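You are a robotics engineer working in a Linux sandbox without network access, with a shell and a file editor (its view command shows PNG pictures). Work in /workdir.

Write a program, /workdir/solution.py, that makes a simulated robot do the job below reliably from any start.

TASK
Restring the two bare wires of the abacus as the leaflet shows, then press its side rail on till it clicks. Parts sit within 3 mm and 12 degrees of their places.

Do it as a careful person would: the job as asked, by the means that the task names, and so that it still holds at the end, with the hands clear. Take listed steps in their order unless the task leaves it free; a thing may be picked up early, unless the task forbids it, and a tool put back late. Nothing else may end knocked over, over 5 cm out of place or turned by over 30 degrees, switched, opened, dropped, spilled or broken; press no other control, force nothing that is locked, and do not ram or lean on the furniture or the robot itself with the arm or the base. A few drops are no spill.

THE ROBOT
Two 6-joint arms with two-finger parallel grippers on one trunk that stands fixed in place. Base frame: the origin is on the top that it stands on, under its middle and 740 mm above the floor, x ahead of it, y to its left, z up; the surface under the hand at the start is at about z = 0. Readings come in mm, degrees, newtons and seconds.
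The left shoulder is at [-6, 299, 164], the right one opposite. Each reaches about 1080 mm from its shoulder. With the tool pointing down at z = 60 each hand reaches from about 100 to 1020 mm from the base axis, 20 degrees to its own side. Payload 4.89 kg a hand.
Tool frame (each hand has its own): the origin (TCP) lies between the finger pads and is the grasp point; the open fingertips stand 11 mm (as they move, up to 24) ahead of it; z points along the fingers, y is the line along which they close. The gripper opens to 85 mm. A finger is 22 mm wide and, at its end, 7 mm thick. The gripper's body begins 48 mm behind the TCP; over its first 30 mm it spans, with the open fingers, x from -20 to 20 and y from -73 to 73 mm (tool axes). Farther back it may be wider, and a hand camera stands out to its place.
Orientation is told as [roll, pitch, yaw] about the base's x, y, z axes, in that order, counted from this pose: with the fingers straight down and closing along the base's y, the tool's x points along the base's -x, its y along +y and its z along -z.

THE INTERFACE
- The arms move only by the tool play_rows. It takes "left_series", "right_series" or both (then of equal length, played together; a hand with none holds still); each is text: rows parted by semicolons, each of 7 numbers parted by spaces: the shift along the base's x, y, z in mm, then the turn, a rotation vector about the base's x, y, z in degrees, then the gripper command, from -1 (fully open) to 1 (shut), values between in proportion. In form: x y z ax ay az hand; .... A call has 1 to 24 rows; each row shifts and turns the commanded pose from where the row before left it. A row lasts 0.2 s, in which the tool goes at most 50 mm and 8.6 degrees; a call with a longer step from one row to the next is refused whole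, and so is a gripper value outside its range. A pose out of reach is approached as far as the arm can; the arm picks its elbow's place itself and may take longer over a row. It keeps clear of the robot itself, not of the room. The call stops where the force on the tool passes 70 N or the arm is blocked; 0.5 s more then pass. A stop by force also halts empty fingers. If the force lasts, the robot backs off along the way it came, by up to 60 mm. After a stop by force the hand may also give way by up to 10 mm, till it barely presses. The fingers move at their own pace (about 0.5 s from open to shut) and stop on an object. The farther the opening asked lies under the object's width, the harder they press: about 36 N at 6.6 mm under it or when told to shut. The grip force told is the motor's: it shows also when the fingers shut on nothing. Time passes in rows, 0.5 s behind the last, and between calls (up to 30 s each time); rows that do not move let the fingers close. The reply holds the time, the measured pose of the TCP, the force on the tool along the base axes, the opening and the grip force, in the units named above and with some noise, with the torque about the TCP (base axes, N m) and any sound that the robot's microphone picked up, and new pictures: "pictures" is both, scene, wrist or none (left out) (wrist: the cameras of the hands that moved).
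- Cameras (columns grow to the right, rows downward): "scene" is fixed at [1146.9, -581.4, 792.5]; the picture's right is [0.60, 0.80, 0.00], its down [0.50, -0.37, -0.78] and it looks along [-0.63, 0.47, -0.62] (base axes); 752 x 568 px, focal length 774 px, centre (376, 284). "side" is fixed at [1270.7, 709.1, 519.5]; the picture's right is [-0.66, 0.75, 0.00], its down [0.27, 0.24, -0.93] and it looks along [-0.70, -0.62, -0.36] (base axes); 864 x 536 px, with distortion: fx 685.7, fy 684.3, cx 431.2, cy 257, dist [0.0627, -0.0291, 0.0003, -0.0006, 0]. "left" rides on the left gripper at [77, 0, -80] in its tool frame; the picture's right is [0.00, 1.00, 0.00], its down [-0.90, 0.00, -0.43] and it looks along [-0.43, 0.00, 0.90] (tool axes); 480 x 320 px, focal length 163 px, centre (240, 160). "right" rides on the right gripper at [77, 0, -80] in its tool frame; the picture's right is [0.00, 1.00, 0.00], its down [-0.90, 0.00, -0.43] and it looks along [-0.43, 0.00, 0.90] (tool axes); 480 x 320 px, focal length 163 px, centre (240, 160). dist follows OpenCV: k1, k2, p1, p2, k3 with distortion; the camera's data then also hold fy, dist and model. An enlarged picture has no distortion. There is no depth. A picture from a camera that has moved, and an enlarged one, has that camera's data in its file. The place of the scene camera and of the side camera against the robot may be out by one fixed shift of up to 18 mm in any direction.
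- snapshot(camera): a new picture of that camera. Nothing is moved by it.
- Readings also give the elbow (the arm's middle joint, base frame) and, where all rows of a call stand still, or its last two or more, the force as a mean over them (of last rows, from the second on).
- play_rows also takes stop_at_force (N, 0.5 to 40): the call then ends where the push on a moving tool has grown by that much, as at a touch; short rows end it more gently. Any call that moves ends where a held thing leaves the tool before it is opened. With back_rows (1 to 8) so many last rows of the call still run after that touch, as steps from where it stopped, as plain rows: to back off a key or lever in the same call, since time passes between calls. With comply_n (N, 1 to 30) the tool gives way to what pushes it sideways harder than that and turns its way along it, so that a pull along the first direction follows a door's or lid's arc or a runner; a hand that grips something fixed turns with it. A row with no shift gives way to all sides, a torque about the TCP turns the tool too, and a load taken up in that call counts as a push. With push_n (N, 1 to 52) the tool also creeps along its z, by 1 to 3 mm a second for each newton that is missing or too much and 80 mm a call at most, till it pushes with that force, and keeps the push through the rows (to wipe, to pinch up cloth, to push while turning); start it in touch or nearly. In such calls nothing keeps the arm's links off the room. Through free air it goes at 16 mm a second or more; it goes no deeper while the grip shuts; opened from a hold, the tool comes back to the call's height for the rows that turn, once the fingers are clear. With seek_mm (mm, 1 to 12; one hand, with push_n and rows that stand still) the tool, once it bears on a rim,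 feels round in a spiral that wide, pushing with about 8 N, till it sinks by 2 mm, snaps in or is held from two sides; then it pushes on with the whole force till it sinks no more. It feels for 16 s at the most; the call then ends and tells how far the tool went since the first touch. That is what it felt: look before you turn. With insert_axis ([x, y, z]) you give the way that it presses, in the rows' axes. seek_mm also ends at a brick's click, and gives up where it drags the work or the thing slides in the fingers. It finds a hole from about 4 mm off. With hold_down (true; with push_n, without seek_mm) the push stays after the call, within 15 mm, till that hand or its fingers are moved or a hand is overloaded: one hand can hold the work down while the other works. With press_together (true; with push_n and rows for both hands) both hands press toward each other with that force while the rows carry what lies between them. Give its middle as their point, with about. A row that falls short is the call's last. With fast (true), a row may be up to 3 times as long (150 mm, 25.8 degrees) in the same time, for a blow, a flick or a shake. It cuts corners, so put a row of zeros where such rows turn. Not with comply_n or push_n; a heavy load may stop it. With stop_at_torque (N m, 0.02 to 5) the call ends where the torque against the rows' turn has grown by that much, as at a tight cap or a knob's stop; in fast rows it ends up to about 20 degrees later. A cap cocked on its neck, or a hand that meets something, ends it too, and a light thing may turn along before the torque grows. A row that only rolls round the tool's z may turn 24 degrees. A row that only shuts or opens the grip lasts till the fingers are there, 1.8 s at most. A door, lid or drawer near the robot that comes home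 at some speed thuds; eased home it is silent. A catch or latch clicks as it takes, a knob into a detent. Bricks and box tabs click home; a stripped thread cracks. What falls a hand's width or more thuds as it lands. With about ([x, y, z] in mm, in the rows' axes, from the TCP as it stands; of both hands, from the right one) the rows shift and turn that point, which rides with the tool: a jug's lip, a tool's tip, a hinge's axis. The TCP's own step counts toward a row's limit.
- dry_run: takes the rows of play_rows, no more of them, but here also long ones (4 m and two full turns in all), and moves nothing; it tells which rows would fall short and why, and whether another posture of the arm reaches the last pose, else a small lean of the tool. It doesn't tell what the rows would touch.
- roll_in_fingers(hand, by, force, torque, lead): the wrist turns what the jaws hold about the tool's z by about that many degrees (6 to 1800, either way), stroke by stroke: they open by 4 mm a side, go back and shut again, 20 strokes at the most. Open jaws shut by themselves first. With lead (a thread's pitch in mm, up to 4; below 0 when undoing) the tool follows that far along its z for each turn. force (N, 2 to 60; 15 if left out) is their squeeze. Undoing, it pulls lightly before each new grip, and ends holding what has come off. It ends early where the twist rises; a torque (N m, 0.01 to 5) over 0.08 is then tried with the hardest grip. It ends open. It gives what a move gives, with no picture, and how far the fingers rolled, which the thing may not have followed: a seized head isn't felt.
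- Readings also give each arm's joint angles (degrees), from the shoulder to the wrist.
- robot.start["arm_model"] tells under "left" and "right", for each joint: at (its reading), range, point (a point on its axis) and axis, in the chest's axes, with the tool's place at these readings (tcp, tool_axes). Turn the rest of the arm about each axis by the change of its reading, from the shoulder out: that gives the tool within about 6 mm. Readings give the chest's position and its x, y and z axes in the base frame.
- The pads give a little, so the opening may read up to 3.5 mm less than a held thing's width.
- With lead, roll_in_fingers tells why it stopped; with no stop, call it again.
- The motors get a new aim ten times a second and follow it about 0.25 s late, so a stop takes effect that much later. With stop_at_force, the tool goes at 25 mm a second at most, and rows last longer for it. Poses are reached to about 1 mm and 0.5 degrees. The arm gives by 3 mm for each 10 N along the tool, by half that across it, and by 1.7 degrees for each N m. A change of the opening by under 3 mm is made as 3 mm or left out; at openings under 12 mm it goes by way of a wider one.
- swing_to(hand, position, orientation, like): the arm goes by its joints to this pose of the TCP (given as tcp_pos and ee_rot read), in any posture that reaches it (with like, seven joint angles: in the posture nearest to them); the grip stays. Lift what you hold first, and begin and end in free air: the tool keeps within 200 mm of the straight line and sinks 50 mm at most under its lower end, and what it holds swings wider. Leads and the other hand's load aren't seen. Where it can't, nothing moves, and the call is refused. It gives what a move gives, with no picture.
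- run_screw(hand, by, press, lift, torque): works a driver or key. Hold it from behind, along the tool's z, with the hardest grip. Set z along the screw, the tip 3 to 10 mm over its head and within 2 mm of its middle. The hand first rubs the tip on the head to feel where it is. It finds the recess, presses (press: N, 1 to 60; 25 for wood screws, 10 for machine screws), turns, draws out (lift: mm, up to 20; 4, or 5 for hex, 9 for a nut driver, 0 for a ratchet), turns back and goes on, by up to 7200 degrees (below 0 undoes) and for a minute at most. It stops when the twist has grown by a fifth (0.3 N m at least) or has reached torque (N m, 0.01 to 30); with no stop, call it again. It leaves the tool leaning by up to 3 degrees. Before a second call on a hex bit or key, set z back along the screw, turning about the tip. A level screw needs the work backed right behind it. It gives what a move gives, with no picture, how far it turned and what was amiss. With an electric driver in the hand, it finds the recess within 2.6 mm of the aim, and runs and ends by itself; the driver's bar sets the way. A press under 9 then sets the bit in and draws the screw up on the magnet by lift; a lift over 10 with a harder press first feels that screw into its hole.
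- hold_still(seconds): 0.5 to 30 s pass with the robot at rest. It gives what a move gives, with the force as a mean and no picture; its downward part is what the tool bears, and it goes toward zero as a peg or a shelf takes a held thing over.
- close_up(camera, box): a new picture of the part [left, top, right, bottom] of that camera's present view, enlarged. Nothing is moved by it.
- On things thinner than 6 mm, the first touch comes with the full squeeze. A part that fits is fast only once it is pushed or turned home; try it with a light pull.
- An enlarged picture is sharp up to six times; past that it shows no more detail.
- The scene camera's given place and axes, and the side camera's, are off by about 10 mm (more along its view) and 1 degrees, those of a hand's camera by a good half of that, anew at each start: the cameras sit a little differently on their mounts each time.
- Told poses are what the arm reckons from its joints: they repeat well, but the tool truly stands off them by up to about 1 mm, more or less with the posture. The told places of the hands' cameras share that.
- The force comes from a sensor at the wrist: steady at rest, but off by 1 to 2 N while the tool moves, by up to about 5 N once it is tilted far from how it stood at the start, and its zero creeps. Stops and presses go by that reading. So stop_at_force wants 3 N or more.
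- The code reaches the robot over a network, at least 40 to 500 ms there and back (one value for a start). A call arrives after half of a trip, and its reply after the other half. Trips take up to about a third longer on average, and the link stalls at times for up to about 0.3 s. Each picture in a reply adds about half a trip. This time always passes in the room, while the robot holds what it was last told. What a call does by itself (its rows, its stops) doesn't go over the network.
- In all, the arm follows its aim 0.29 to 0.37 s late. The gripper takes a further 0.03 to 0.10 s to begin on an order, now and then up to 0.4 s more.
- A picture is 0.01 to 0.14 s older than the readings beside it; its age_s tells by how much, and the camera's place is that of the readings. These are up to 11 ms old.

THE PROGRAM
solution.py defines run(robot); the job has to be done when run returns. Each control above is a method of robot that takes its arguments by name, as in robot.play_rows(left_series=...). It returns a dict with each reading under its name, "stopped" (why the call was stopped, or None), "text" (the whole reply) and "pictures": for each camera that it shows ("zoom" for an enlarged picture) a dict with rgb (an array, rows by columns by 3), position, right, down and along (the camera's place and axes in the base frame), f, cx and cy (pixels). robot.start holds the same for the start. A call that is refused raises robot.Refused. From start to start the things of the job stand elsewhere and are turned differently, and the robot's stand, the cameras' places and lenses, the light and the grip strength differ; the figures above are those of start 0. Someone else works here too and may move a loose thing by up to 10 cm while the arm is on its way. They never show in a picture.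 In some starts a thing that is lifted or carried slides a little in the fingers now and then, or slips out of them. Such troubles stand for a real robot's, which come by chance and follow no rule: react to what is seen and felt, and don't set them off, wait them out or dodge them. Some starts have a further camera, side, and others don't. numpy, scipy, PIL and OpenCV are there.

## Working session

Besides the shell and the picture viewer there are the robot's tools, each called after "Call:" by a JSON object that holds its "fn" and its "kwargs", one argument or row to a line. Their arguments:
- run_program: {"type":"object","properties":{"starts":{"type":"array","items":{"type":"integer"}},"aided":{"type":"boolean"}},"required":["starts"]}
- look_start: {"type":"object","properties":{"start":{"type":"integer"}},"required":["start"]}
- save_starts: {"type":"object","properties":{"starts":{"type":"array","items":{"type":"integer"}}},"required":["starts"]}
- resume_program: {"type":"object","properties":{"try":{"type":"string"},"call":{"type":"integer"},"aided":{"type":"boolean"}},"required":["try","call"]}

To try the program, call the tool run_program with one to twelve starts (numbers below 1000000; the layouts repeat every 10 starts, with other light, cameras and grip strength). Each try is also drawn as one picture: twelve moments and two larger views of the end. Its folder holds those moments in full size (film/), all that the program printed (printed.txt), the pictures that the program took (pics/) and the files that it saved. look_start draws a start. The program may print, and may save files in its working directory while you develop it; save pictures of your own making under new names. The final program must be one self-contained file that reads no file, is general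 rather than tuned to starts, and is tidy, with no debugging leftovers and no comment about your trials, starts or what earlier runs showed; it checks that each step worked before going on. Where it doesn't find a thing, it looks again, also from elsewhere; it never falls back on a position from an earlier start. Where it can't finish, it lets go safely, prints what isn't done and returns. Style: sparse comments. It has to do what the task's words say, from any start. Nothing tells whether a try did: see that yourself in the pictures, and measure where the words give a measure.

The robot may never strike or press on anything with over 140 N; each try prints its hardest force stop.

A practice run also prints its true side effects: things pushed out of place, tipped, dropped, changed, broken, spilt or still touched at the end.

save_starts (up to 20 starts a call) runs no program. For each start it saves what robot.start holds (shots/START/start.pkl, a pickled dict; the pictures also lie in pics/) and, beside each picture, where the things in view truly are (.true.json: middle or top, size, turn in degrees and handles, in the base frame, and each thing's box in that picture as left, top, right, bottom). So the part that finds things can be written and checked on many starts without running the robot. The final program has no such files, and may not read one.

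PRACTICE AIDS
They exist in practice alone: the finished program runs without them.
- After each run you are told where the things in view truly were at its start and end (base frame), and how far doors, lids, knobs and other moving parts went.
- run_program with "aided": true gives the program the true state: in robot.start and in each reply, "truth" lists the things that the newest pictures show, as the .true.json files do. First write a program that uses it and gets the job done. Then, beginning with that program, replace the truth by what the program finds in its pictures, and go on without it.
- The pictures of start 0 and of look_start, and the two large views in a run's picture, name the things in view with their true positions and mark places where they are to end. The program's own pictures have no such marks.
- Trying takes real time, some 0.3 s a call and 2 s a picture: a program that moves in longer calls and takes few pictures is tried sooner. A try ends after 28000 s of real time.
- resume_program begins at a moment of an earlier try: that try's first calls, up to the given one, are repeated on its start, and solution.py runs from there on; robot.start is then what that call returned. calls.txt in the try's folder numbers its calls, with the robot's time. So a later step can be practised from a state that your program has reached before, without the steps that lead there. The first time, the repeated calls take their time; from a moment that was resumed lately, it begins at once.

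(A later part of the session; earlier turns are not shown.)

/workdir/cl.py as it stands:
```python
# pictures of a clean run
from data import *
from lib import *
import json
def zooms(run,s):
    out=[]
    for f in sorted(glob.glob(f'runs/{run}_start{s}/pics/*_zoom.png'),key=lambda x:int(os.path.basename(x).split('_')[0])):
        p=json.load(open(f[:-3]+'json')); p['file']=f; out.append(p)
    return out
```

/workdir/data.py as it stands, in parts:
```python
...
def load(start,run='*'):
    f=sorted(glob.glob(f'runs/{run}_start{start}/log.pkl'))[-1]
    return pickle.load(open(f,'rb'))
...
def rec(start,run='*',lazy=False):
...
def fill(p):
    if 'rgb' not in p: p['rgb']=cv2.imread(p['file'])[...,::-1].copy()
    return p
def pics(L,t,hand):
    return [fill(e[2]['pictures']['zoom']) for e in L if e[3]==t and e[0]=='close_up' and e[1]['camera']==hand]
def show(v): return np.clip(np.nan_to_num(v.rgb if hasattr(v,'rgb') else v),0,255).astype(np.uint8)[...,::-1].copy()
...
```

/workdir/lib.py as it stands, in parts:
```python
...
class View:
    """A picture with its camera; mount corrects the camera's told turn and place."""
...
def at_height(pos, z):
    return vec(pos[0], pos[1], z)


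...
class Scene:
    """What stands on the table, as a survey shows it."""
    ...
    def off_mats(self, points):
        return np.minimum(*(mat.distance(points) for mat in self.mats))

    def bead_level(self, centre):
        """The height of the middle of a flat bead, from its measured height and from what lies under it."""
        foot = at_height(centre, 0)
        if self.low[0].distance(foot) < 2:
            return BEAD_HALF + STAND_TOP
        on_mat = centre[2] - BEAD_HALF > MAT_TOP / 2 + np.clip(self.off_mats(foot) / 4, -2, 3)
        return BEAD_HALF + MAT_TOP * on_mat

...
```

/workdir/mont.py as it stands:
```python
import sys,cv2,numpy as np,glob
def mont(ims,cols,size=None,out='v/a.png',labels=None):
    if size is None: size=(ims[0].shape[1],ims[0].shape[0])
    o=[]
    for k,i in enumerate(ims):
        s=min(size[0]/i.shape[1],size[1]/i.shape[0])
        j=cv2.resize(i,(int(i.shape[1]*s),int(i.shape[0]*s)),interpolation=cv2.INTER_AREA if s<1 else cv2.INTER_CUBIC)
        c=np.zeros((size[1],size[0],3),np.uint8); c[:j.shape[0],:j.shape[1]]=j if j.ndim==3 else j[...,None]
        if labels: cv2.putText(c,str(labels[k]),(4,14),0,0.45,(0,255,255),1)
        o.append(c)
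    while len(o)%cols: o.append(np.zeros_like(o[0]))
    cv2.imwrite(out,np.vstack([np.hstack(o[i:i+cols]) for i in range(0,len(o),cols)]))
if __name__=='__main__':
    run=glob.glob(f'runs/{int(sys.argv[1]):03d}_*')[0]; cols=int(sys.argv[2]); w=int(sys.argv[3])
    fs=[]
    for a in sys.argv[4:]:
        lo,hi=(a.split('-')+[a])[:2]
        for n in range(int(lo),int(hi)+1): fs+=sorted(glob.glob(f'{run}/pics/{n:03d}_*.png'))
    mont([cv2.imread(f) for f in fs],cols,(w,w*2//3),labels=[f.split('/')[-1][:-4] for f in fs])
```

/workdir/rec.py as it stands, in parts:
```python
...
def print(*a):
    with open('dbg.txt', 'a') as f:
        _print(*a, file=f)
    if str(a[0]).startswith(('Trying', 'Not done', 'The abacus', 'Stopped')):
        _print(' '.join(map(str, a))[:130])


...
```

```bash
cd /workdir && cat > t_lvl.py <<'E'
from data import *
from lib import *
from multiprocessing import Pool
cv2.setNumThreads(1)
M=pickle.load(open('mounts2.pkl','rb'))
def one(s):
    L=rec(s,'009',lazy=True); T=L[0][2]['truth']
    vs=[View(p,M[s,h][0]) for h in ('left','right') for p in pics(L,'survey',h)]
    S=Scene(vs,None,np.arange(-180,180,6))
    P=np.array([x['centre'] for x in T if 'bead' in x['name']]); P=P[P[:,2]<25]
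    return s,[(round(float(p[2]),1),round(float(S.off_mats(at_height(p,0))))) for p in sorted(P,key=lambda p:p[2])],[round(S.bead_level(p+[0,0,dz])-p[2]) for p in P for dz in (-3,5) if abs(S.bead_level(p+[0,0,dz])-p[2])>1.5]
with Pool(2) as P:
    for r in P.imap(one,range(30,40)): print(*r)
E
timeout 500 python3 t_lvl.py
```

```text
30 [(6.0, 105), (6.0, 16), (16.0, -10), (16.0, -10), (16.0, -10), (16.0, -7), (16.0, -10), (16.0, -10), (16.0, -10), (16.0, -10), (16.0, -10), (16.0, -10), (16.0, -10), (16.0, -10)] []
31 [(6.0, 73), (6.0, 12), (6.0, 45), (16.0, -10), (16.0, -10), (16.0, -10), (16.0, -10), (16.0, -10), (16.0, -10), (16.0, -10), (16.0, -10), (16.0, -10), (16.0, -10), (16.0, -10)] []
32 [(6.0, 37), (6.0, 13), (6.0, 50), (16.0, -10), (16.0, -10), (16.0, -10), (16.0, -10), (16.0, -10), (16.0, -10), (16.0, -10), (16.0, -10), (16.0, -10), (16.0, -10), (16.0, -10)] []
33 [(6.0, 45), (6.0, 97), (11.0, 13), (16.0, -10), (16.0, -10), (16.0, -10), (16.0, -10), (16.0, -2), (16.0, -10), (16.0, -10), (16.0, -10), (16.0, -10), (16.0, -10), (16.0, -10)] [-5, 5]
34 [(6.0, 28), (6.0, 12), (6.0, 108), (6.0, 114), (11.0, 6), (16.0, -10), (16.0, -10), (16.0, -10), (16.0, -10), (16.0, -10), (16.0, -10), (16.0, -10), (16.0, -10), (16.0, -10)] [-5, 5]
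35 [(6.0, 76), (6.0, 92), (6.0, 69), (16.0, -10), (16.0, -10), (16.0, -10), (16.0, -10), (16.0, -3), (16.0, -10), (16.0, -10), (16.0, -10), (16.0, -10), (16.0, -10), (16.0, -10)] []
36 [(6.0, 39), (6.0, 12), (16.0, -10), (16.0, -10), (16.0, -10), (16.0, -10), (16.0, -10), (16.0, -10), (16.0, -8), (16.0, -10), (16.0, -10), (16.0, -10), (16.0, -10), (16.0, -10)] []
37 [(6.0, 18), (6.0, 153), (16.0, -10), (16.0, -10), (16.0, -10), (16.0, -10), (16.0, -10), (16.0, -6), (16.0, -10), (16.0, -10), (16.0, -10), (16.0, -10), (16.0, -10), (16.0, -10)] []
38 [(6.0, 37), (6.0, 46), (10.0, 10), (16.0, -10), (16.0, -10), (16.0, -10), (16.0, -10), (16.0, -10), (16.0, -10), (16.0, -10), (16.0, -10), (16.0, -10), (16.0, -10), (16.0, -10)] [-4, 6]
39 [(6.0, 41), (6.0, 56), (6.0, 54), (16.0, -10), (16.0, -10), (16.0, -10), (16.0, -2), (16.0, -10), (16.0, -10), (16.0, -10), (16.0, -10), (16.0, -10), (16.0, -10), (16.0, -10)] []
```

```bash
cd /workdir && cmp solution.py v/sol_037.py
```

```text
(no output)
```

Call:
{"fn": "run_program", "kwargs": {
  "starts": [160,161,162,163,164,165,166,167,168,169]
}}

```text
start 160: the program ran to its end; ended at 656 s after 376 calls; force stops 0; side effects: none; picture: runs/037_start160/film.png
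truly, at the start (base frame, mm): light abacus bead middle [493.0, -136.0, 16.0], turned 90.0 degrees; light abacus bead middle [559.0, -138.0, 16.0], turned 90.0 degrees; light abacus bead middle [466.0, 360.0, 16.0], turned 53.0 degrees; light abacus bead middle [657.0, -265.0, 16.0], turned 150.0 degrees; dark abacus bead middle [494.0, -251.0, 16.0], turned 90.0 degrees; dark abacus bead middle [553.0, 284.0, 16.0], turned 90.0 degrees; light abacus bead middle [557.0, -194.0, 16.0], turned 90.0 degrees; light abacus bead middle [599.0, 11.0, 6.0], turned -5.0 degrees; light abacus bead middle [532.0, 240.0, 6.0], turned 113.0 degrees; light abacus bead middle [494.0, -194.0, 16.0], turned 90.0 degrees; light abacus bead middle [601.0, -228.0, 16.0], turned -33.0 degrees; dark abacus bead middle [589.0, 343.0, 16.0], turned 90.0 degrees; dark abacus bead middle [556.0, -253.0, 16.0], turned 90.0 degrees; light abacus bead middle [442.0, 312.0, 16.0], turned -67.0 degrees; abacus side rail middle [525.0, 419.0, 26.0], turned -180.0 degrees; open abacus frame middle [505.0, 80.0, 100.0], turned 90.0 degrees
truly, at the end (base frame, mm): light abacus bead middle [504.0, 80.0, 48.0], turned 89.0 degrees; light abacus bead middle [505.0, 81.0, 60.0], turned 102.0 degrees; light abacus bead middle [505.0, 79.0, 143.0], turned 59.0 degrees; light abacus bead middle [504.0, 80.0, 119.0], turned 160.0 degrees; dark abacus bead middle [505.0, 80.0, 84.0], turned 91.0 degrees; dark abacus bead middle [504.0, 111.0, 60.0], turned 90.0 degrees; light abacus bead middle [506.0, 80.0, 107.0], turned 93.0 degrees; light abacus bead middle [504.0, 111.0, 36.0], turned -80.0 degrees; light abacus bead middle [505.0, 111.0, 72.0], turned -158.0 degrees; light abacus bead middle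 [505.0, 79.0, 36.0], turned 91.0 degrees; light abacus bead middle [504.0, 80.0, 72.0], turned -10.0 degrees; dark abacus bead middle [504.0, 111.0, 48.0], turned 87.0 degrees; dark abacus bead middle [505.0, 80.0, 95.0], turned 91.0 degrees; light abacus bead middle [505.0, 80.0, 131.0], turned -68.0 degrees; abacus side rail middle [505.0, 80.0, 182.0], turned -90.0 degrees; noodle machine crank middle [276.0, -644.0, 187.0], turned to 0.0 degrees (shut 0.0, open 360.0)
truly, parts that move: noodle machine crank turns from 0 (shut) to 360 (open) degrees: 0 at the start, 0 to 0 on the way, 0 at the end
The abacus is strung and its rail is on.

start 161: the program ran to its end; ended at 667 s after 387 calls; force stops 0; side effects: none; picture: runs/037_start161/film.png
truly, at the start (base frame, mm): light abacus bead middle [493.0, -136.0, 16.0], turned 90.0 degrees; light abacus bead middle [559.0, -138.0, 16.0], turned 90.0 degrees; light abacus bead middle [467.0, 336.0, 16.0], turned -73.0 degrees; light abacus bead middle [656.0, -369.0, 6.0], turned 69.0 degrees; dark abacus bead middle [494.0, -251.0, 16.0], turned 90.0 degrees; dark abacus bead middle [496.0, 242.0, 6.0], turned 170.0 degrees; light abacus bead middle [557.0, -194.0, 16.0], turned 90.0 degrees; light abacus bead middle [429.0, -182.0, 16.0], turned 16.0 degrees; light abacus bead middle [486.0, 285.0, 16.0], turned 90.0 degrees; light abacus bead middle [494.0, -194.0, 16.0], turned 90.0 degrees; light abacus bead middle [624.0, -195.0, 16.0], turned 90.0 degrees; dark abacus bead middle [624.0, 404.0, 16.0], turned -97.0 degrees; dark abacus bead middle [556.0, -253.0, 16.0], turned 90.0 degrees; light abacus bead middle [669.0, 209.0, 6.0], turned 3.0 degrees; abacus side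 rail middle [506.0, 493.0, 17.0], turned 126.0 degrees; open abacus frame middle [505.0, 80.0, 100.0], turned 90.0 degrees
truly, at the end (base frame, mm): light abacus bead middle [505.0, 79.0, 48.0], turned 87.0 degrees; light abacus bead middle [504.0, 79.0, 36.0], turned 90.0 degrees; light abacus bead middle [505.0, 80.0, 131.0], turned -72.0 degrees; light abacus bead middle [505.0, 110.0, 72.0], turned 73.0 degrees; dark abacus bead middle [505.0, 80.0, 84.0], turned 89.0 degrees; dark abacus bead middle [505.0, 111.0, 60.0], turned -109.0 degrees; light abacus bead middle [504.0, 79.0, 119.0], turned 91.0 degrees; light abacus bead middle [505.0, 80.0, 72.0], turned 25.0 degrees; light abacus bead middle [505.0, 80.0, 143.0], turned 114.0 degrees; light abacus bead middle [504.0, 80.0, 60.0], turned 90.0 degrees; light abacus bead middle [505.0, 79.0, 107.0], turned 90.0 degrees; dark abacus bead middle [505.0, 111.0, 48.0], turned -100.0 degrees; dark abacus bead middle [506.0, 80.0, 95.0], turned 90.0 degrees; light abacus bead middle [504.0, 110.0, 36.0], turned 6.0 degrees; abacus side rail middle [505.0, 80.0, 182.0], turned 90.0 degrees; noodle machine crank middle [276.0, -644.0, 187.0], turned to 0.0 degrees (shut 0.0, open 360.0)
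truly, parts that move: noodle machine crank turns from 0 (shut) to 360 (open) degrees: 0 at the start, 0 to 0 on the way, 0 at the end
The abacus is strung and its rail is on.

start 162: the program ran to its end; ended at 671 s after 407 calls; force stops 0; side effects: none; picture: runs/037_start162/film.png
truly, at the start (base frame, mm): light abacus bead middle [493.0, -336.0, 16.0], turned 90.0 degrees; light abacus bead middle [559.0, -338.0, 16.0], turned 90.0 degrees; light abacus bead middle [488.0, 152.0, 16.0], turned -107.0 degrees; light abacus bead middle [701.0, -325.0, 6.0], turned 109.0 degrees; dark abacus bead middle [494.0, -451.0, 16.0], turned 90.0 degrees; dark abacus bead middle [598.0, 41.0, 6.0], turned -8.0 degrees; light abacus bead middle [557.0, -394.0, 16.0], turned 90.0 degrees; light abacus bead middle [626.0, -335.0, 16.0], turned 90.0 degrees; light abacus bead middle [486.0, 85.0, 16.0], turned 90.0 degrees; light abacus bead middle [582.0, -441.0, 16.0], turned -79.0 degrees; light abacus bead middle [624.0, -442.0, 16.0], turned -8.0 degrees; dark abacus bead middle [590.0, 143.0, 16.0], turned 90.0 degrees; dark abacus bead middle [536.0, -437.0, 16.0], turned -119.0 degrees; light abacus bead middle [412.0, 304.0, 6.0], turned -119.0 degrees; abacus side rail middle [525.0, 219.0, 26.0], turned -180.0 degrees; open abacus frame middle [505.0, -120.0, 100.0], turned 90.0 degrees
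truly, at the end (base frame, mm): light abacus bead middle [505.0, -119.0, 48.0], turned 89.0 degrees; light abacus bead middle [505.0, -119.0, 72.0], turned 88.0 degrees; light abacus bead middle [506.0, -119.0, 143.0], turned -119.0 degrees; light abacus bead middle [506.0, -120.0, 131.0], turned 116.0 degrees; dark abacus bead middle [505.0, -120.0, 84.0], turned 109.0 degrees; dark abacus bead middle [505.0, -88.0, 60.0], turned -115.0 degrees; light abacus bead middle [505.0, -119.0, 60.0], turned 89.0 degrees; light abacus bead middle [505.0, -120.0, 119.0], turned 45.0 degrees; light abacus bead middle [504.0, -89.0, 36.0], turned 108.0 degrees; light abacus bead middle [505.0, -119.0, 36.0], turned -61.0 degrees; light abacus bead middle [505.0, -119.0, 107.0], turned -17.0 degrees; dark abacus bead middle [505.0, -88.0, 48.0], turned 89.0 degrees; dark abacus bead middle [505.0, -119.0, 95.0], turned -99.0 degrees; light abacus bead middle [505.0, -88.0, 72.0], turned -79.0 degrees; abacus side rail middle [505.0, -120.0, 182.0], turned 90.0 degrees
Trying again: a part slipped out of the fingers
The abacus is strung and its rail is on.

start 163: the program ran to its end; ended at 716 s after 489 calls; force stops 0; side effects: none; picture: runs/037_start163/film.png
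truly, at the start (base frame, mm): light abacus bead middle [493.0, -336.0, 16.0], turned 90.0 degrees; light abacus bead middle [559.0, -338.0, 16.0], turned 90.0 degrees; light abacus bead middle [485.0, 172.0, 16.0], turned -99.0 degrees; light abacus bead middle [440.0, -541.0, 6.0], turned 65.0 degrees; dark abacus bead middle [494.0, -452.0, 16.0], turned 90.0 degrees; dark abacus bead middle [599.0, 56.0, 16.0], turned -89.0 degrees; light abacus bead middle [557.0, -394.0, 16.0], turned 90.0 degrees; light abacus bead middle [619.0, -199.0, 6.0], turned -51.0 degrees; light abacus bead middle [486.0, 85.0, 16.0], turned 90.0 degrees; light abacus bead middle [494.0, -394.0, 16.0], turned 90.0 degrees; light abacus bead middle [624.0, -395.0, 16.0], turned 90.0 degrees; dark abacus bead middle [610.0, 102.0, 16.0], turned 132.0 degrees; dark abacus bead middle [556.0, -453.0, 16.0], turned 90.0 degrees; light abacus bead middle [677.0, 154.0, 11.0], turned -84.0 degrees; abacus side rail middle [544.0, 303.0, 12.0], turned 163.0 degrees; open abacus frame middle [505.0, -120.0, 100.0], turned 90.0 degrees
truly, at the end (base frame, mm): light abacus bead middle [505.0, -120.0, 48.0], turned 114.0 degrees; light abacus bead middle [505.0, -119.0, 107.0], turned 90.0 degrees; light abacus bead middle [505.0, -89.0, 36.0], turned -113.0 degrees; light abacus bead middle [505.0, -120.0, 60.0], turned 76.0 degrees; dark abacus bead middle [505.0, -119.0, 84.0], turned 89.0 degrees; dark abacus bead middle [506.0, -89.0, 48.0], turned -91.0 degrees; light abacus bead middle [505.0, -119.0, 72.0], turned 89.0 degrees; light abacus bead middle [505.0, -119.0, 143.0], turned -92.0 degrees; light abacus bead middle [505.0, -120.0, 131.0], turned 116.0 degrees; light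 abacus bead middle [504.0, -120.0, 36.0], turned 90.0 degrees; light abacus bead middle [505.0, -119.0, 119.0], turned 90.0 degrees; dark abacus bead middle [505.0, -88.0, 60.0], turned 128.0 degrees; dark abacus bead middle [505.0, -119.0, 95.0], turned 90.0 degrees; light abacus bead middle [505.0, -88.0, 72.0], turned -132.0 degrees; abacus side rail middle [505.0, -120.0, 182.0], turned -90.0 degrees
Trying again: a part slipped out of the fingers
Trying again: a part slipped out of the fingers
The abacus is strung and its rail is on.

start 164: the program ran to its end; ended at 807 s after 534 calls; force stops 0; side effects: none; picture: runs/037_start164/film.png
truly, at the start (base frame, mm): light abacus bead middle [493.0, -336.0, 16.0], turned 90.0 degrees; light abacus bead middle [559.0, -338.0, 16.0], turned 90.0 degrees; light abacus bead middle [504.0, 122.0, 16.0], turned 155.0 degrees; light abacus bead middle [417.0, -522.0, 6.0], turned -131.0 degrees; dark abacus bead middle [472.0, -452.0, 16.0], turned 61.0 degrees; dark abacus bead middle [592.0, 60.0, 6.0], turned 107.0 degrees; light abacus bead middle [557.0, -394.0, 16.0], turned 90.0 degrees; light abacus bead middle [425.0, -186.0, 6.0], turned 152.0 degrees; light abacus bead middle [547.0, 69.0, 11.0], turned -56.0 degrees; light abacus bead middle [494.0, -394.0, 16.0], turned 90.0 degrees; light abacus bead middle [624.0, -395.0, 16.0], turned 90.0 degrees; dark abacus bead middle [596.0, 159.0, 16.0], turned 86.0 degrees; dark abacus bead middle [556.0, -453.0, 16.0], turned 90.0 degrees; light abacus bead middle [680.0, -47.0, 6.0], turned 149.0 degrees; abacus side rail middle [630.0, 291.0, 16.0], turned 138.0 degrees; open abacus frame middle [505.0, -120.0, 100.0],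 turned 90.0 degrees
truly, at the end (base frame, mm): light abacus bead middle [505.0, -120.0, 36.0], turned 91.0 degrees; light abacus bead middle [505.0, -120.0, 60.0], turned 94.0 degrees; light abacus bead middle [505.0, -120.0, 131.0], turned 156.0 degrees; light abacus bead middle [505.0, -120.0, 72.0], turned 157.0 degrees; dark abacus bead middle [505.0, -121.0, 95.0], turned 50.0 degrees; dark abacus bead middle [506.0, -89.0, 60.0], turned 14.0 degrees; light abacus bead middle [506.0, -121.0, 107.0], turned 82.0 degrees; light abacus bead middle [505.0, -89.0, 36.0], turned 176.0 degrees; light abacus bead middle [506.0, -90.0, 72.0], turned 20.0 degrees; light abacus bead middle [504.0, -120.0, 48.0], turned 88.0 degrees; light abacus bead middle [505.0, -120.0, 119.0], turned 90.0 degrees; dark abacus bead middle [505.0, -90.0, 48.0], turned 86.0 degrees; dark abacus bead middle [505.0, -120.0, 84.0], turned 90.0 degrees; light abacus bead middle [505.0, -121.0, 143.0], turned 158.0 degrees; abacus side rail middle [505.0, -120.0, 182.0], turned 90.0 degrees
Trying again: the grip missed
Trying again: the grip missed
Trying again: a finger met something
The abacus is strung and its rail is on.

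start 165: the program ran to its end; ended at 589 s after 380 calls; force stops 0; side effects: none; picture: runs/037_start165/film.png
truly, at the start (base frame, mm): light abacus bead middle [493.0, -136.0, 16.0], turned 90.0 degrees; light abacus bead middle [559.0, -138.0, 16.0], turned 90.0 degrees; light abacus bead middle [499.0, 352.0, 16.0], turned 139.0 degrees; light abacus bead middle [531.0, -370.0, 6.0], turned -85.0 degrees; dark abacus bead middle [472.0, -236.0, 16.0], turned -15.0 degrees; dark abacus bead middle [535.0, 259.0, 16.0], turned 73.0 degrees; light abacus bead middle [557.0, -194.0, 16.0], turned 90.0 degrees; light abacus bead middle [670.0, -2.0, 6.0], turned 150.0 degrees; light abacus bead middle [494.0, 285.0, 16.0], turned 92.0 degrees; light abacus bead middle [494.0, -194.0, 16.0], turned 90.0 degrees; light abacus bead middle [624.0, -195.0, 16.0], turned 90.0 degrees; dark abacus bead middle [596.0, 346.0, 16.0], turned 92.0 degrees; dark abacus bead middle [556.0, -253.0, 16.0], turned 90.0 degrees; light abacus bead middle [648.0, 529.0, 6.0], turned 12.0 degrees; abacus side rail middle [427.0, 379.0, 18.0], turned 84.0 degrees; noodle machine crank middle [276.0, -644.0, 187.0], turned to 0.0 degrees (shut 0.0, open 360.0)
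truly, at the end (base frame, mm): light abacus bead middle [505.0, 80.0, 36.0], turned 91.0 degrees; light abacus bead middle [505.0, 79.0, 60.0], turned 135.0 degrees; light abacus bead middle [505.0, 80.0, 119.0], turned 142.0 degrees; light abacus bead middle [505.0, 110.0, 36.0], turned -78.0 degrees; dark abacus bead middle [505.0, 79.0, 84.0], turned 18.0 degrees; dark abacus bead middle [505.0, 111.0, 60.0], turned 75.0 degrees; light abacus bead middle [505.0, 79.0, 72.0], turned 90.0 degrees; light abacus bead middle [504.0, 80.0, 143.0], turned 172.0 degrees; light abacus bead middle [505.0, 80.0, 131.0], turned 93.0 degrees; light abacus bead middle [505.0, 79.0, 48.0], turned 90.0 degrees; light abacus bead middle [505.0, 80.0, 107.0], turned 89.0 degrees; dark abacus bead middle [505.0, 111.0, 48.0], turned 93.0 degrees; dark abacus bead middle [505.0, 79.0, 95.0], turned 90.0 degrees; light abacus bead middle [505.0, 111.0, 72.0], turned 29.0 degrees; abacus side rail middle [505.0, 80.0, 182.0], turned 90.0 degrees; noodle machine crank middle [276.0, -644.0, 187.0], turned to 0.0 degrees (shut 0.0, open 360.0)
truly, parts that move: noodle machine crank turns from 0 (shut) to 360 (open) degrees: 0 at the start, 0 to 0 on the way, 0 at the end
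The abacus is strung and its rail is on.

start 166: the program ran to its end; ended at 599 s after 386 calls; force stops 0; side effects: none; picture: runs/037_start166/film.png
truly, at the start (base frame, mm): light abacus bead middle [493.0, -336.0, 16.0], turned 90.0 degrees; light abacus bead middle [559.0, -338.0, 16.0], turned 90.0 degrees; light abacus bead middle [485.0, 123.0, 16.0], turned -12.0 degrees; light abacus bead middle [703.0, -341.0, 6.0], turned -30.0 degrees; dark abacus bead middle [494.0, -451.0, 16.0], turned 90.0 degrees; dark abacus bead middle [581.0, 59.0, 6.0], turned 24.0 degrees; light abacus bead middle [557.0, -394.0, 16.0], turned 90.0 degrees; light abacus bead middle [432.0, -411.0, 16.0], turned 8.0 degrees; light abacus bead middle [493.0, 77.0, 16.0], turned 31.0 degrees; light abacus bead middle [494.0, -394.0, 16.0], turned 90.0 degrees; light abacus bead middle [624.0, -395.0, 16.0], turned 90.0 degrees; dark abacus bead middle [592.0, 161.0, 16.0], turned 91.0 degrees; dark abacus bead middle [567.0, -438.0, 16.0], turned 126.0 degrees; light abacus bead middle [430.0, 226.0, 16.0], turned 5.0 degrees; abacus side rail middle [576.0, 319.0, 15.0], turned 89.0 degrees; open abacus frame middle [505.0, -120.0, 100.0], turned 90.0 degrees
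truly, at the end (base frame, mm): light abacus bead middle [505.0, -120.0, 36.0], turned -28.0 degrees; light abacus bead middle [505.0, -120.0, 72.0], turned 88.0 degrees; light abacus bead middle [505.0, -120.0, 143.0], turned -18.0 degrees; light abacus bead middle [504.0, -120.0, 131.0], turned -14.0 degrees; dark abacus bead middle [505.0, -120.0, 84.0], turned 89.0 degrees; dark abacus bead middle [505.0, -89.0, 60.0], turned 106.0 degrees; light abacus bead middle [504.0, -121.0, 107.0], turned 89.0 degrees; light abacus bead middle [504.0, -120.0, 48.0], turned 1.0 degrees; light abacus bead middle [505.0, -90.0, 36.0], turned 51.0 degrees; light abacus bead middle [505.0, -120.0, 60.0], turned 88.0 degrees; light abacus bead middle [504.0, -120.0, 119.0], turned 89.0 degrees; dark abacus bead middle [505.0, -89.0, 48.0], turned 125.0 degrees; dark abacus bead middle [504.0, -120.0, 95.0], turned 117.0 degrees; light abacus bead middle [504.0, -89.0, 72.0], turned 33.0 degrees; abacus side rail middle [505.0, -120.0, 182.0], turned 90.0 degrees
The abacus is strung and its rail is on.

start 167: the program ran to its end; ended at 589 s after 361 calls; force stops 0; side effects: none; picture: runs/037_start167/film.png
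truly, at the start (base frame, mm): light abacus bead middle [493.0, -336.0, 16.0], turned 90.0 degrees; light abacus bead middle [559.0, -338.0, 16.0], turned 90.0 degrees; light abacus bead middle [510.0, 126.0, 16.0], turned 10.0 degrees; light abacus bead middle [412.0, -420.0, 16.0], turned 81.0 degrees; dark abacus bead middle [494.0, -452.0, 16.0], turned 90.0 degrees; dark abacus bead middle [530.0, 62.0, 16.0], turned 55.0 degrees; light abacus bead middle [557.0, -394.0, 16.0], turned 90.0 degrees; light abacus bead middle [433.0, -365.0, 16.0], turned 7.0 degrees; light abacus bead middle [601.0, 38.0, 6.0], turned 140.0 degrees; light abacus bead middle [494.0, -394.0, 16.0], turned 90.0 degrees; light abacus bead middle [624.0, -395.0, 16.0], turned 90.0 degrees; dark abacus bead middle [610.0, 151.0, 16.0], turned -28.0 degrees; dark abacus bead middle [556.0, -453.0, 16.0], turned 90.0 degrees; light abacus bead middle [685.0, -96.0, 6.0], turned 180.0 degrees; abacus side rail middle [523.0, 234.0, 23.0], turned -163.0 degrees; open abacus frame middle [505.0, -120.0, 100.0], turned 90.0 degrees
truly, at the end (base frame, mm): light abacus bead middle [505.0, -120.0, 72.0], turned 89.0 degrees; light abacus bead middle [504.0, -120.0, 119.0], turned 92.0 degrees; light abacus bead middle [505.0, -89.0, 36.0], turned 24.0 degrees; light abacus bead middle [506.0, -120.0, 60.0], turned 69.0 degrees; dark abacus bead middle [505.0, -120.0, 84.0], turned 89.0 degrees; dark abacus bead middle [505.0, -89.0, 60.0], turned 24.0 degrees; light abacus bead middle [505.0, -120.0, 107.0], turned 90.0 degrees; light abacus bead middle [506.0, -120.0, 48.0], turned 22.0 degrees; light abacus bead middle [505.0, -89.0, 72.0], turned 58.0 degrees; light abacus bead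 middle [505.0, -120.0, 36.0], turned 96.0 degrees; light abacus bead middle [505.0, -120.0, 131.0], turned 95.0 degrees; dark abacus bead middle [505.0, -90.0, 48.0], turned -5.0 degrees; dark abacus bead middle [504.0, -120.0, 95.0], turned 90.0 degrees; light abacus bead middle [504.0, -120.0, 143.0], turned -174.0 degrees; abacus side rail middle [505.0, -120.0, 182.0], turned -90.0 degrees
The abacus is strung and its rail is on.

start 168: the program ran to its end; ended at 660 s after 393 calls; force stops 0; side effects: none; picture: runs/037_start168/film.png
truly, at the start (base frame, mm): light abacus bead middle [493.0, -86.0, 16.0], turned 90.0 degrees; light abacus bead middle [559.0, -88.0, 16.0], turned 90.0 degrees; light abacus bead middle [514.0, 411.0, 16.0], turned -100.0 degrees; light abacus bead middle [391.0, -281.0, 6.0], turned -22.0 degrees; dark abacus bead middle [474.0, -187.0, 16.0], turned 34.0 degrees; dark abacus bead middle [590.0, 329.0, 16.0], turned -81.0 degrees; light abacus bead middle [557.0, -144.0, 16.0], turned 90.0 degrees; light abacus bead middle [664.0, 2.0, 6.0], turned 123.0 degrees; light abacus bead middle [486.0, 335.0, 16.0], turned 90.0 degrees; light abacus bead middle [494.0, -144.0, 16.0], turned 90.0 degrees; light abacus bead middle [624.0, -145.0, 16.0], turned 90.0 degrees; dark abacus bead middle [589.0, 393.0, 16.0], turned 90.0 degrees; dark abacus bead middle [556.0, -203.0, 16.0], turned 90.0 degrees; light abacus bead middle [674.0, 425.0, 10.0], turned 110.0 degrees; abacus side rail middle [583.0, 547.0, 8.0], turned -177.0 degrees; open abacus frame middle [505.0, 130.0, 100.0], turned 90.0 degrees
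truly, at the end (base frame, mm): light abacus bead middle [505.0, 130.0, 60.0], turned 90.0 degrees; light abacus bead middle [505.0, 130.0, 107.0], turned 93.0 degrees; light abacus bead middle [505.0, 130.0, 36.0], turned -116.0 degrees; light abacus bead middle [505.0, 130.0, 143.0], turned -21.0 degrees; dark abacus bead middle [505.0, 162.0, 48.0], turned 22.0 degrees; dark abacus bead middle [506.0, 130.0, 84.0], turned -69.0 degrees; light abacus bead middle [505.0, 130.0, 131.0], turned 90.0 degrees; light abacus bead middle [505.0, 130.0, 119.0], turned 114.0 degrees; light abacus bead middle [505.0, 130.0, 48.0], turned 63.0 degrees; light abacus bead middle [505.0, 130.0, 72.0], turned 92.0 degrees; light abacus bead middle [504.0, 161.0, 36.0], turned 91.0 degrees; dark abacus bead middle [505.0, 131.0, 95.0], turned 91.0 degrees; dark abacus bead middle [505.0, 162.0, 60.0], turned 94.0 degrees; light abacus bead middle [505.0, 162.0, 72.0], turned -148.0 degrees; abacus side rail middle [505.0, 130.0, 182.0], turned -90.0 degrees; noodle machine crank middle [276.0, -594.0, 187.0], turned to 0.0 degrees (shut 0.0, open 360.0)
truly, parts that move: noodle machine crank turns from 0 (shut) to 360 (open) degrees: 0 at the start, 0 to 0 on the way, 0 at the end
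The abacus is strung and its rail is on.

start 169: the program ran to its end; ended at 598 s after 371 calls; force stops 0; side effects: none; picture: runs/037_start169/film.png
truly, at the start (base frame, mm): light abacus bead middle [493.0, -336.0, 16.0], turned 90.0 degrees; light abacus bead middle [559.0, -338.0, 16.0], turned 90.0 degrees; light abacus bead middle [473.0, 149.0, 16.0], turned 171.0 degrees; light abacus bead middle [664.0, -471.0, 16.0], turned -111.0 degrees; dark abacus bead middle [494.0, -451.0, 16.0], turned 90.0 degrees; dark abacus bead middle [600.0, 29.0, 6.0], turned -7.0 degrees; light abacus bead middle [557.0, -394.0, 16.0], turned 90.0 degrees; light abacus bead middle [634.0, -240.0, 6.0], turned 23.0 degrees; light abacus bead middle [557.0, 89.0, 16.0], turned 150.0 degrees; light abacus bead middle [494.0, -394.0, 16.0], turned 90.0 degrees; light abacus bead middle [624.0, -395.0, 16.0], turned 90.0 degrees; dark abacus bead middle [623.0, 155.0, 16.0], turned 78.0 degrees; dark abacus bead middle [556.0, -453.0, 16.0], turned 90.0 degrees; light abacus bead middle [702.0, 29.0, 6.0], turned 104.0 degrees; abacus side rail middle [509.0, 318.0, 17.0], turned -109.0 degrees; open abacus frame middle [505.0, -120.0, 100.0], turned 90.0 degrees
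truly, at the end (base frame, mm): light abacus bead middle [506.0, -119.0, 36.0], turned 98.0 degrees; light abacus bead middle [506.0, -119.0, 60.0], turned 90.0 degrees; light abacus bead middle [505.0, -119.0, 143.0], turned 164.0 degrees; light abacus bead middle [506.0, -119.0, 131.0], turned -113.0 degrees; dark abacus bead middle [505.0, -120.0, 95.0], turned 91.0 degrees; dark abacus bead middle [505.0, -89.0, 48.0], turned 2.0 degrees; light abacus bead middle [506.0, -120.0, 72.0], turned 90.0 degrees; light abacus bead middle [504.0, -120.0, 119.0], turned 30.0 degrees; light abacus bead middle [505.0, -88.0, 36.0], turned 164.0 degrees; light abacus bead middle [505.0, -120.0, 48.0], turned 90.0 degrees; light abacus bead middle [505.0, -119.0, 107.0], turned 92.0 degrees; dark abacus bead middle [505.0, -88.0, 60.0], turned 64.0 degrees; dark abacus bead middle [506.0, -119.0, 84.0], turned 90.0 degrees; light abacus bead middle [505.0, -88.0, 72.0], turned 124.0 degrees; abacus side rail middle [505.0, -119.0, 182.0], turned -90.0 degrees
The abacus is strung and its rail is on.
```

View /workdir/runs/037_start164/film.png

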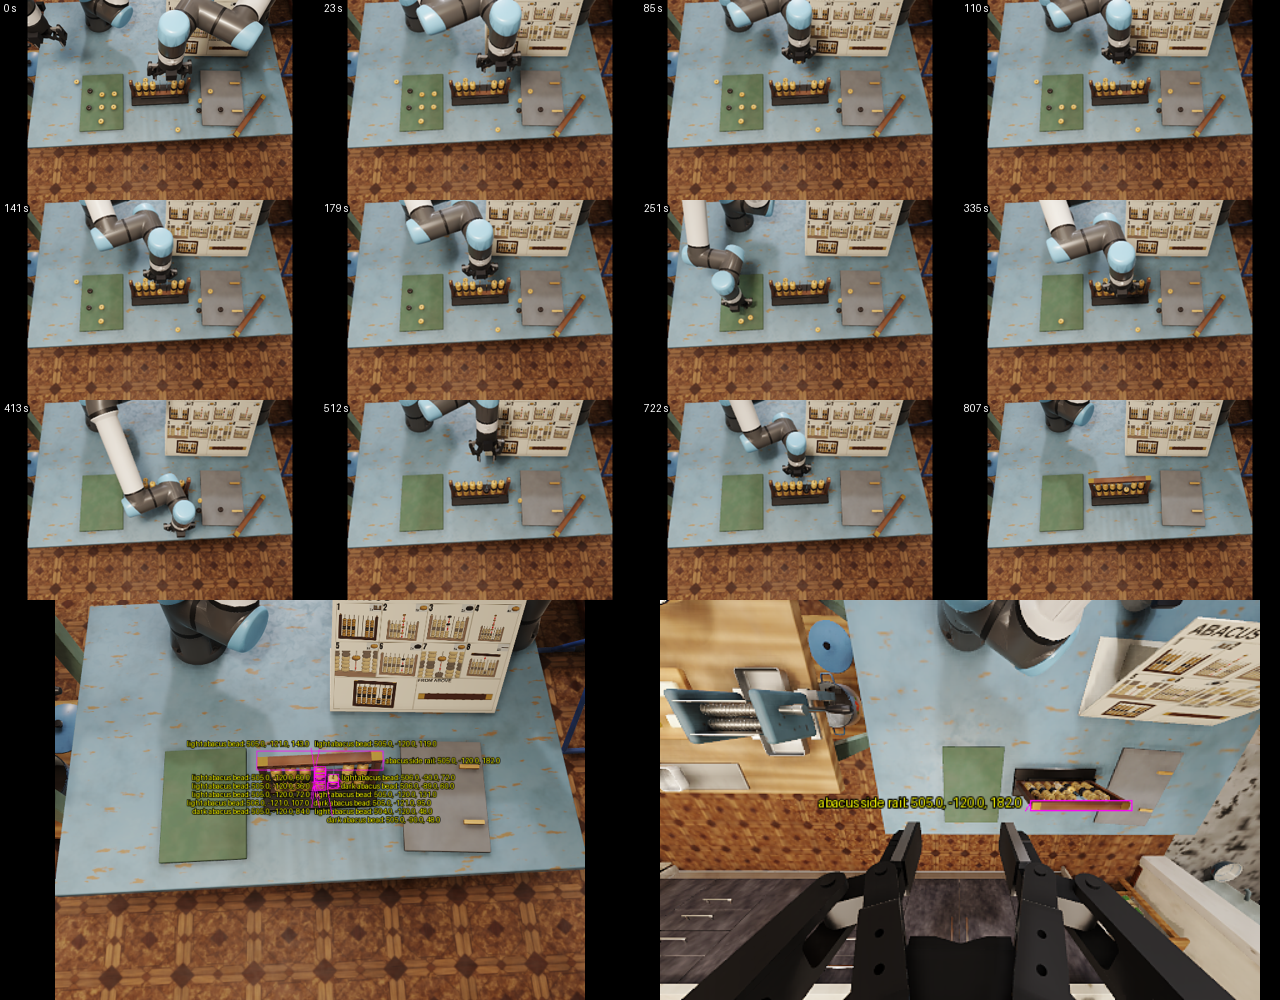

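```bash
cd /workdir; head -c 1500 runs/037_start164/calls.txt; echo; wc runs/037_start164/calls.txt; cat runs/037_start164/printed.txt; ls runs/037_start164/pics | wc -l; cat calls.py
```

```text
1 2.1 s play_rows
2 4.0 s play_rows
3 4.0 s close_up
4 4.1 s close_up
5 5.6 s play_rows
6 5.7 s close_up
7 5.7 s close_up
8 7.8 s play_rows
9 7.9 s close_up
10 8.0 s close_up
11 10.5 s play_rows
12 10.5 s close_up
13 10.6 s close_up
14 12.5 s play_rows
15 12.6 s close_up
16 12.7 s close_up
17 18.1 s play_rows
18 21.6 s play_rows
19 21.6 s close_up
20 21.7 s close_up
21 23.2 s play_rows
22 23.3 s close_up
23 23.4 s close_up
24 25.5 s play_rows
25 25.5 s close_up
26 25.6 s close_up
27 28.1 s play_rows
28 28.2 s close_up
29 28.2 s close_up
30 30.2 s play_rows
31 30.2 s close_up
32 30.3 s close_up
33 59.3 s play_rows
34 59.3 s close_up
35 61.8 s play_rows
36 61.9 s close_up
37 66.2 s play_rows
38 66.2 s close_up
39 69.3 s play_rows
40 69.4 s close_up
41 70.7 s play_rows
42 70.8 s close_up
43 72.9 s play_rows
44 73.0 s close_up
45 74.6 s play_rows
46 74.7 s close_up
47 78.8 s play_rows
48 80.5 s play_rows
49 82.2 s play_rows
50 84.7 s play_rows
51 86.0 s play_rows
52 86.0 s close_up
53 86.1 s close_up
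54 87.0 s play_rows
55 90.9 s play_rows
56 92.2 s play_rows
57 93.2 s play_rows
58 94.5 s play_rows
59 94.6 s close_up
60 96.1 s play_rows
61 98.4 s play_rows
62 98.4 s close_up
63 100.3 s play_rows
64 100.3 s close_up
65 104.3 s play_rows
66 105.4 s play_rows
67 107.0 s play_rows
68 110.1 s play_rows
69 111.4 s play_rows
70 111.5 s close_up
71 111.5 s close_up
72 112.5 s play_rows
73 116.3 s play_rows
74 118.0 s play_rows
75 118.9 s play_rows
76 120.2 s play_rows
77 120.2 s close_up
  534  2136 11378 runs/037_start164/calls.txt
Trying again: the grip missed
Trying again: the grip missed
Trying again: a finger met something
The abacus is strung and its rail is on.
388
import sys
from data import *
run,s=sys.argv[1].zfill(3),int(sys.argv[2]); a,b=(int(x) for x in sys.argv[3].split('-')) if len(sys.argv)>3 else (0,9999)
L=rec(s,run,True)
for n,(m,k,r,t) in enumerate(L):
    if a<=n<=b:
        if m=='play_rows':
            h='left' if 'left_series' in k else 'right'
            if len(sys.argv)>4 and not r['stopped']: continue
            print(n,t,h[0],k[h+'_series'].count(';')+1,r[h+'_tcp_pos'],r[h+'_ee_rot'],r[h+'_ft_force'],r[h+'_width'],(r['stopped'] or '')[:200],[l for l in r['text'].splitlines() if l.startswith('heard') or 'short' in l])
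        elif m=='close_up' and len(sys.argv)<=4: print(n,t,'pic',os.path.basename(r['pictures']['zoom']['file']))
```

```bash
cd /workdir && python3 - <<'E'
from cl import *
C=[l.split() for l in open('runs/037_start164/calls.txt')]
T=[float(c[1]) for c in C if c[3]=='close_up']
Z=zooms('037',164); print(len(T),len(Z))
ims=[]
for k,(t,p) in enumerate(zip(T,Z)):
    if 470<t<735 and p['position'][2]<345:
        print(k,t,np.round(p['position']),round(p['f']))
        im=cv2.resize(show(fill(p)['rgb']),(300,200)); cv2.putText(im,'%d %.0fs'%(k,t),(4,16),0,.55,(0,0,255),2); ims.append(im)
ims+=[np.zeros_like(ims[0])]*(-len(ims)%5)
cv2.imwrite('v/a.png',np.vstack([np.hstack(ims[i:i+5]) for i in range(0,len(ims),5)]))
E
```

```text
190 190
112 476.6 [329. -89. 279.] 966
113 481.7 [578. -24. 311.] 966
114 486.1 [580. -21. 152.] 815
115 500.4 [422. -89. 304.] 584
116 500.5 [422. -89. 304.] 966
117 508.3 [331. -90. 280.] 966
118 513.7 [ 199. -169.  310.] 966
119 516.8 [ 198. -154.  152.] 802
120 523.0 [ 300. -262.  312.] 966
121 527.5 [ 357. -338.  152.] 815
142 582.7 [331. -91. 277.] 966
143 590.6 [317. 274. 311.] 966
144 598.4 [441. 357. 150.] 828
145 611.0 [ 562. -197.  312.] 966
146 616.8 [ 511. -300.  152.] 790
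167 668.2 [331. -91. 277.] 954
168 679.0 [547. -16. 310.] 966
169 683.0 [549. -15. 152.] 828
170 715.9 [ 331. -127.  310.] 966
171 717.6 [ 327. -129.  151.] 802
172 727.2 [429. -90. 304.] 575
173 727.3 [429. -90. 304.] 966
```

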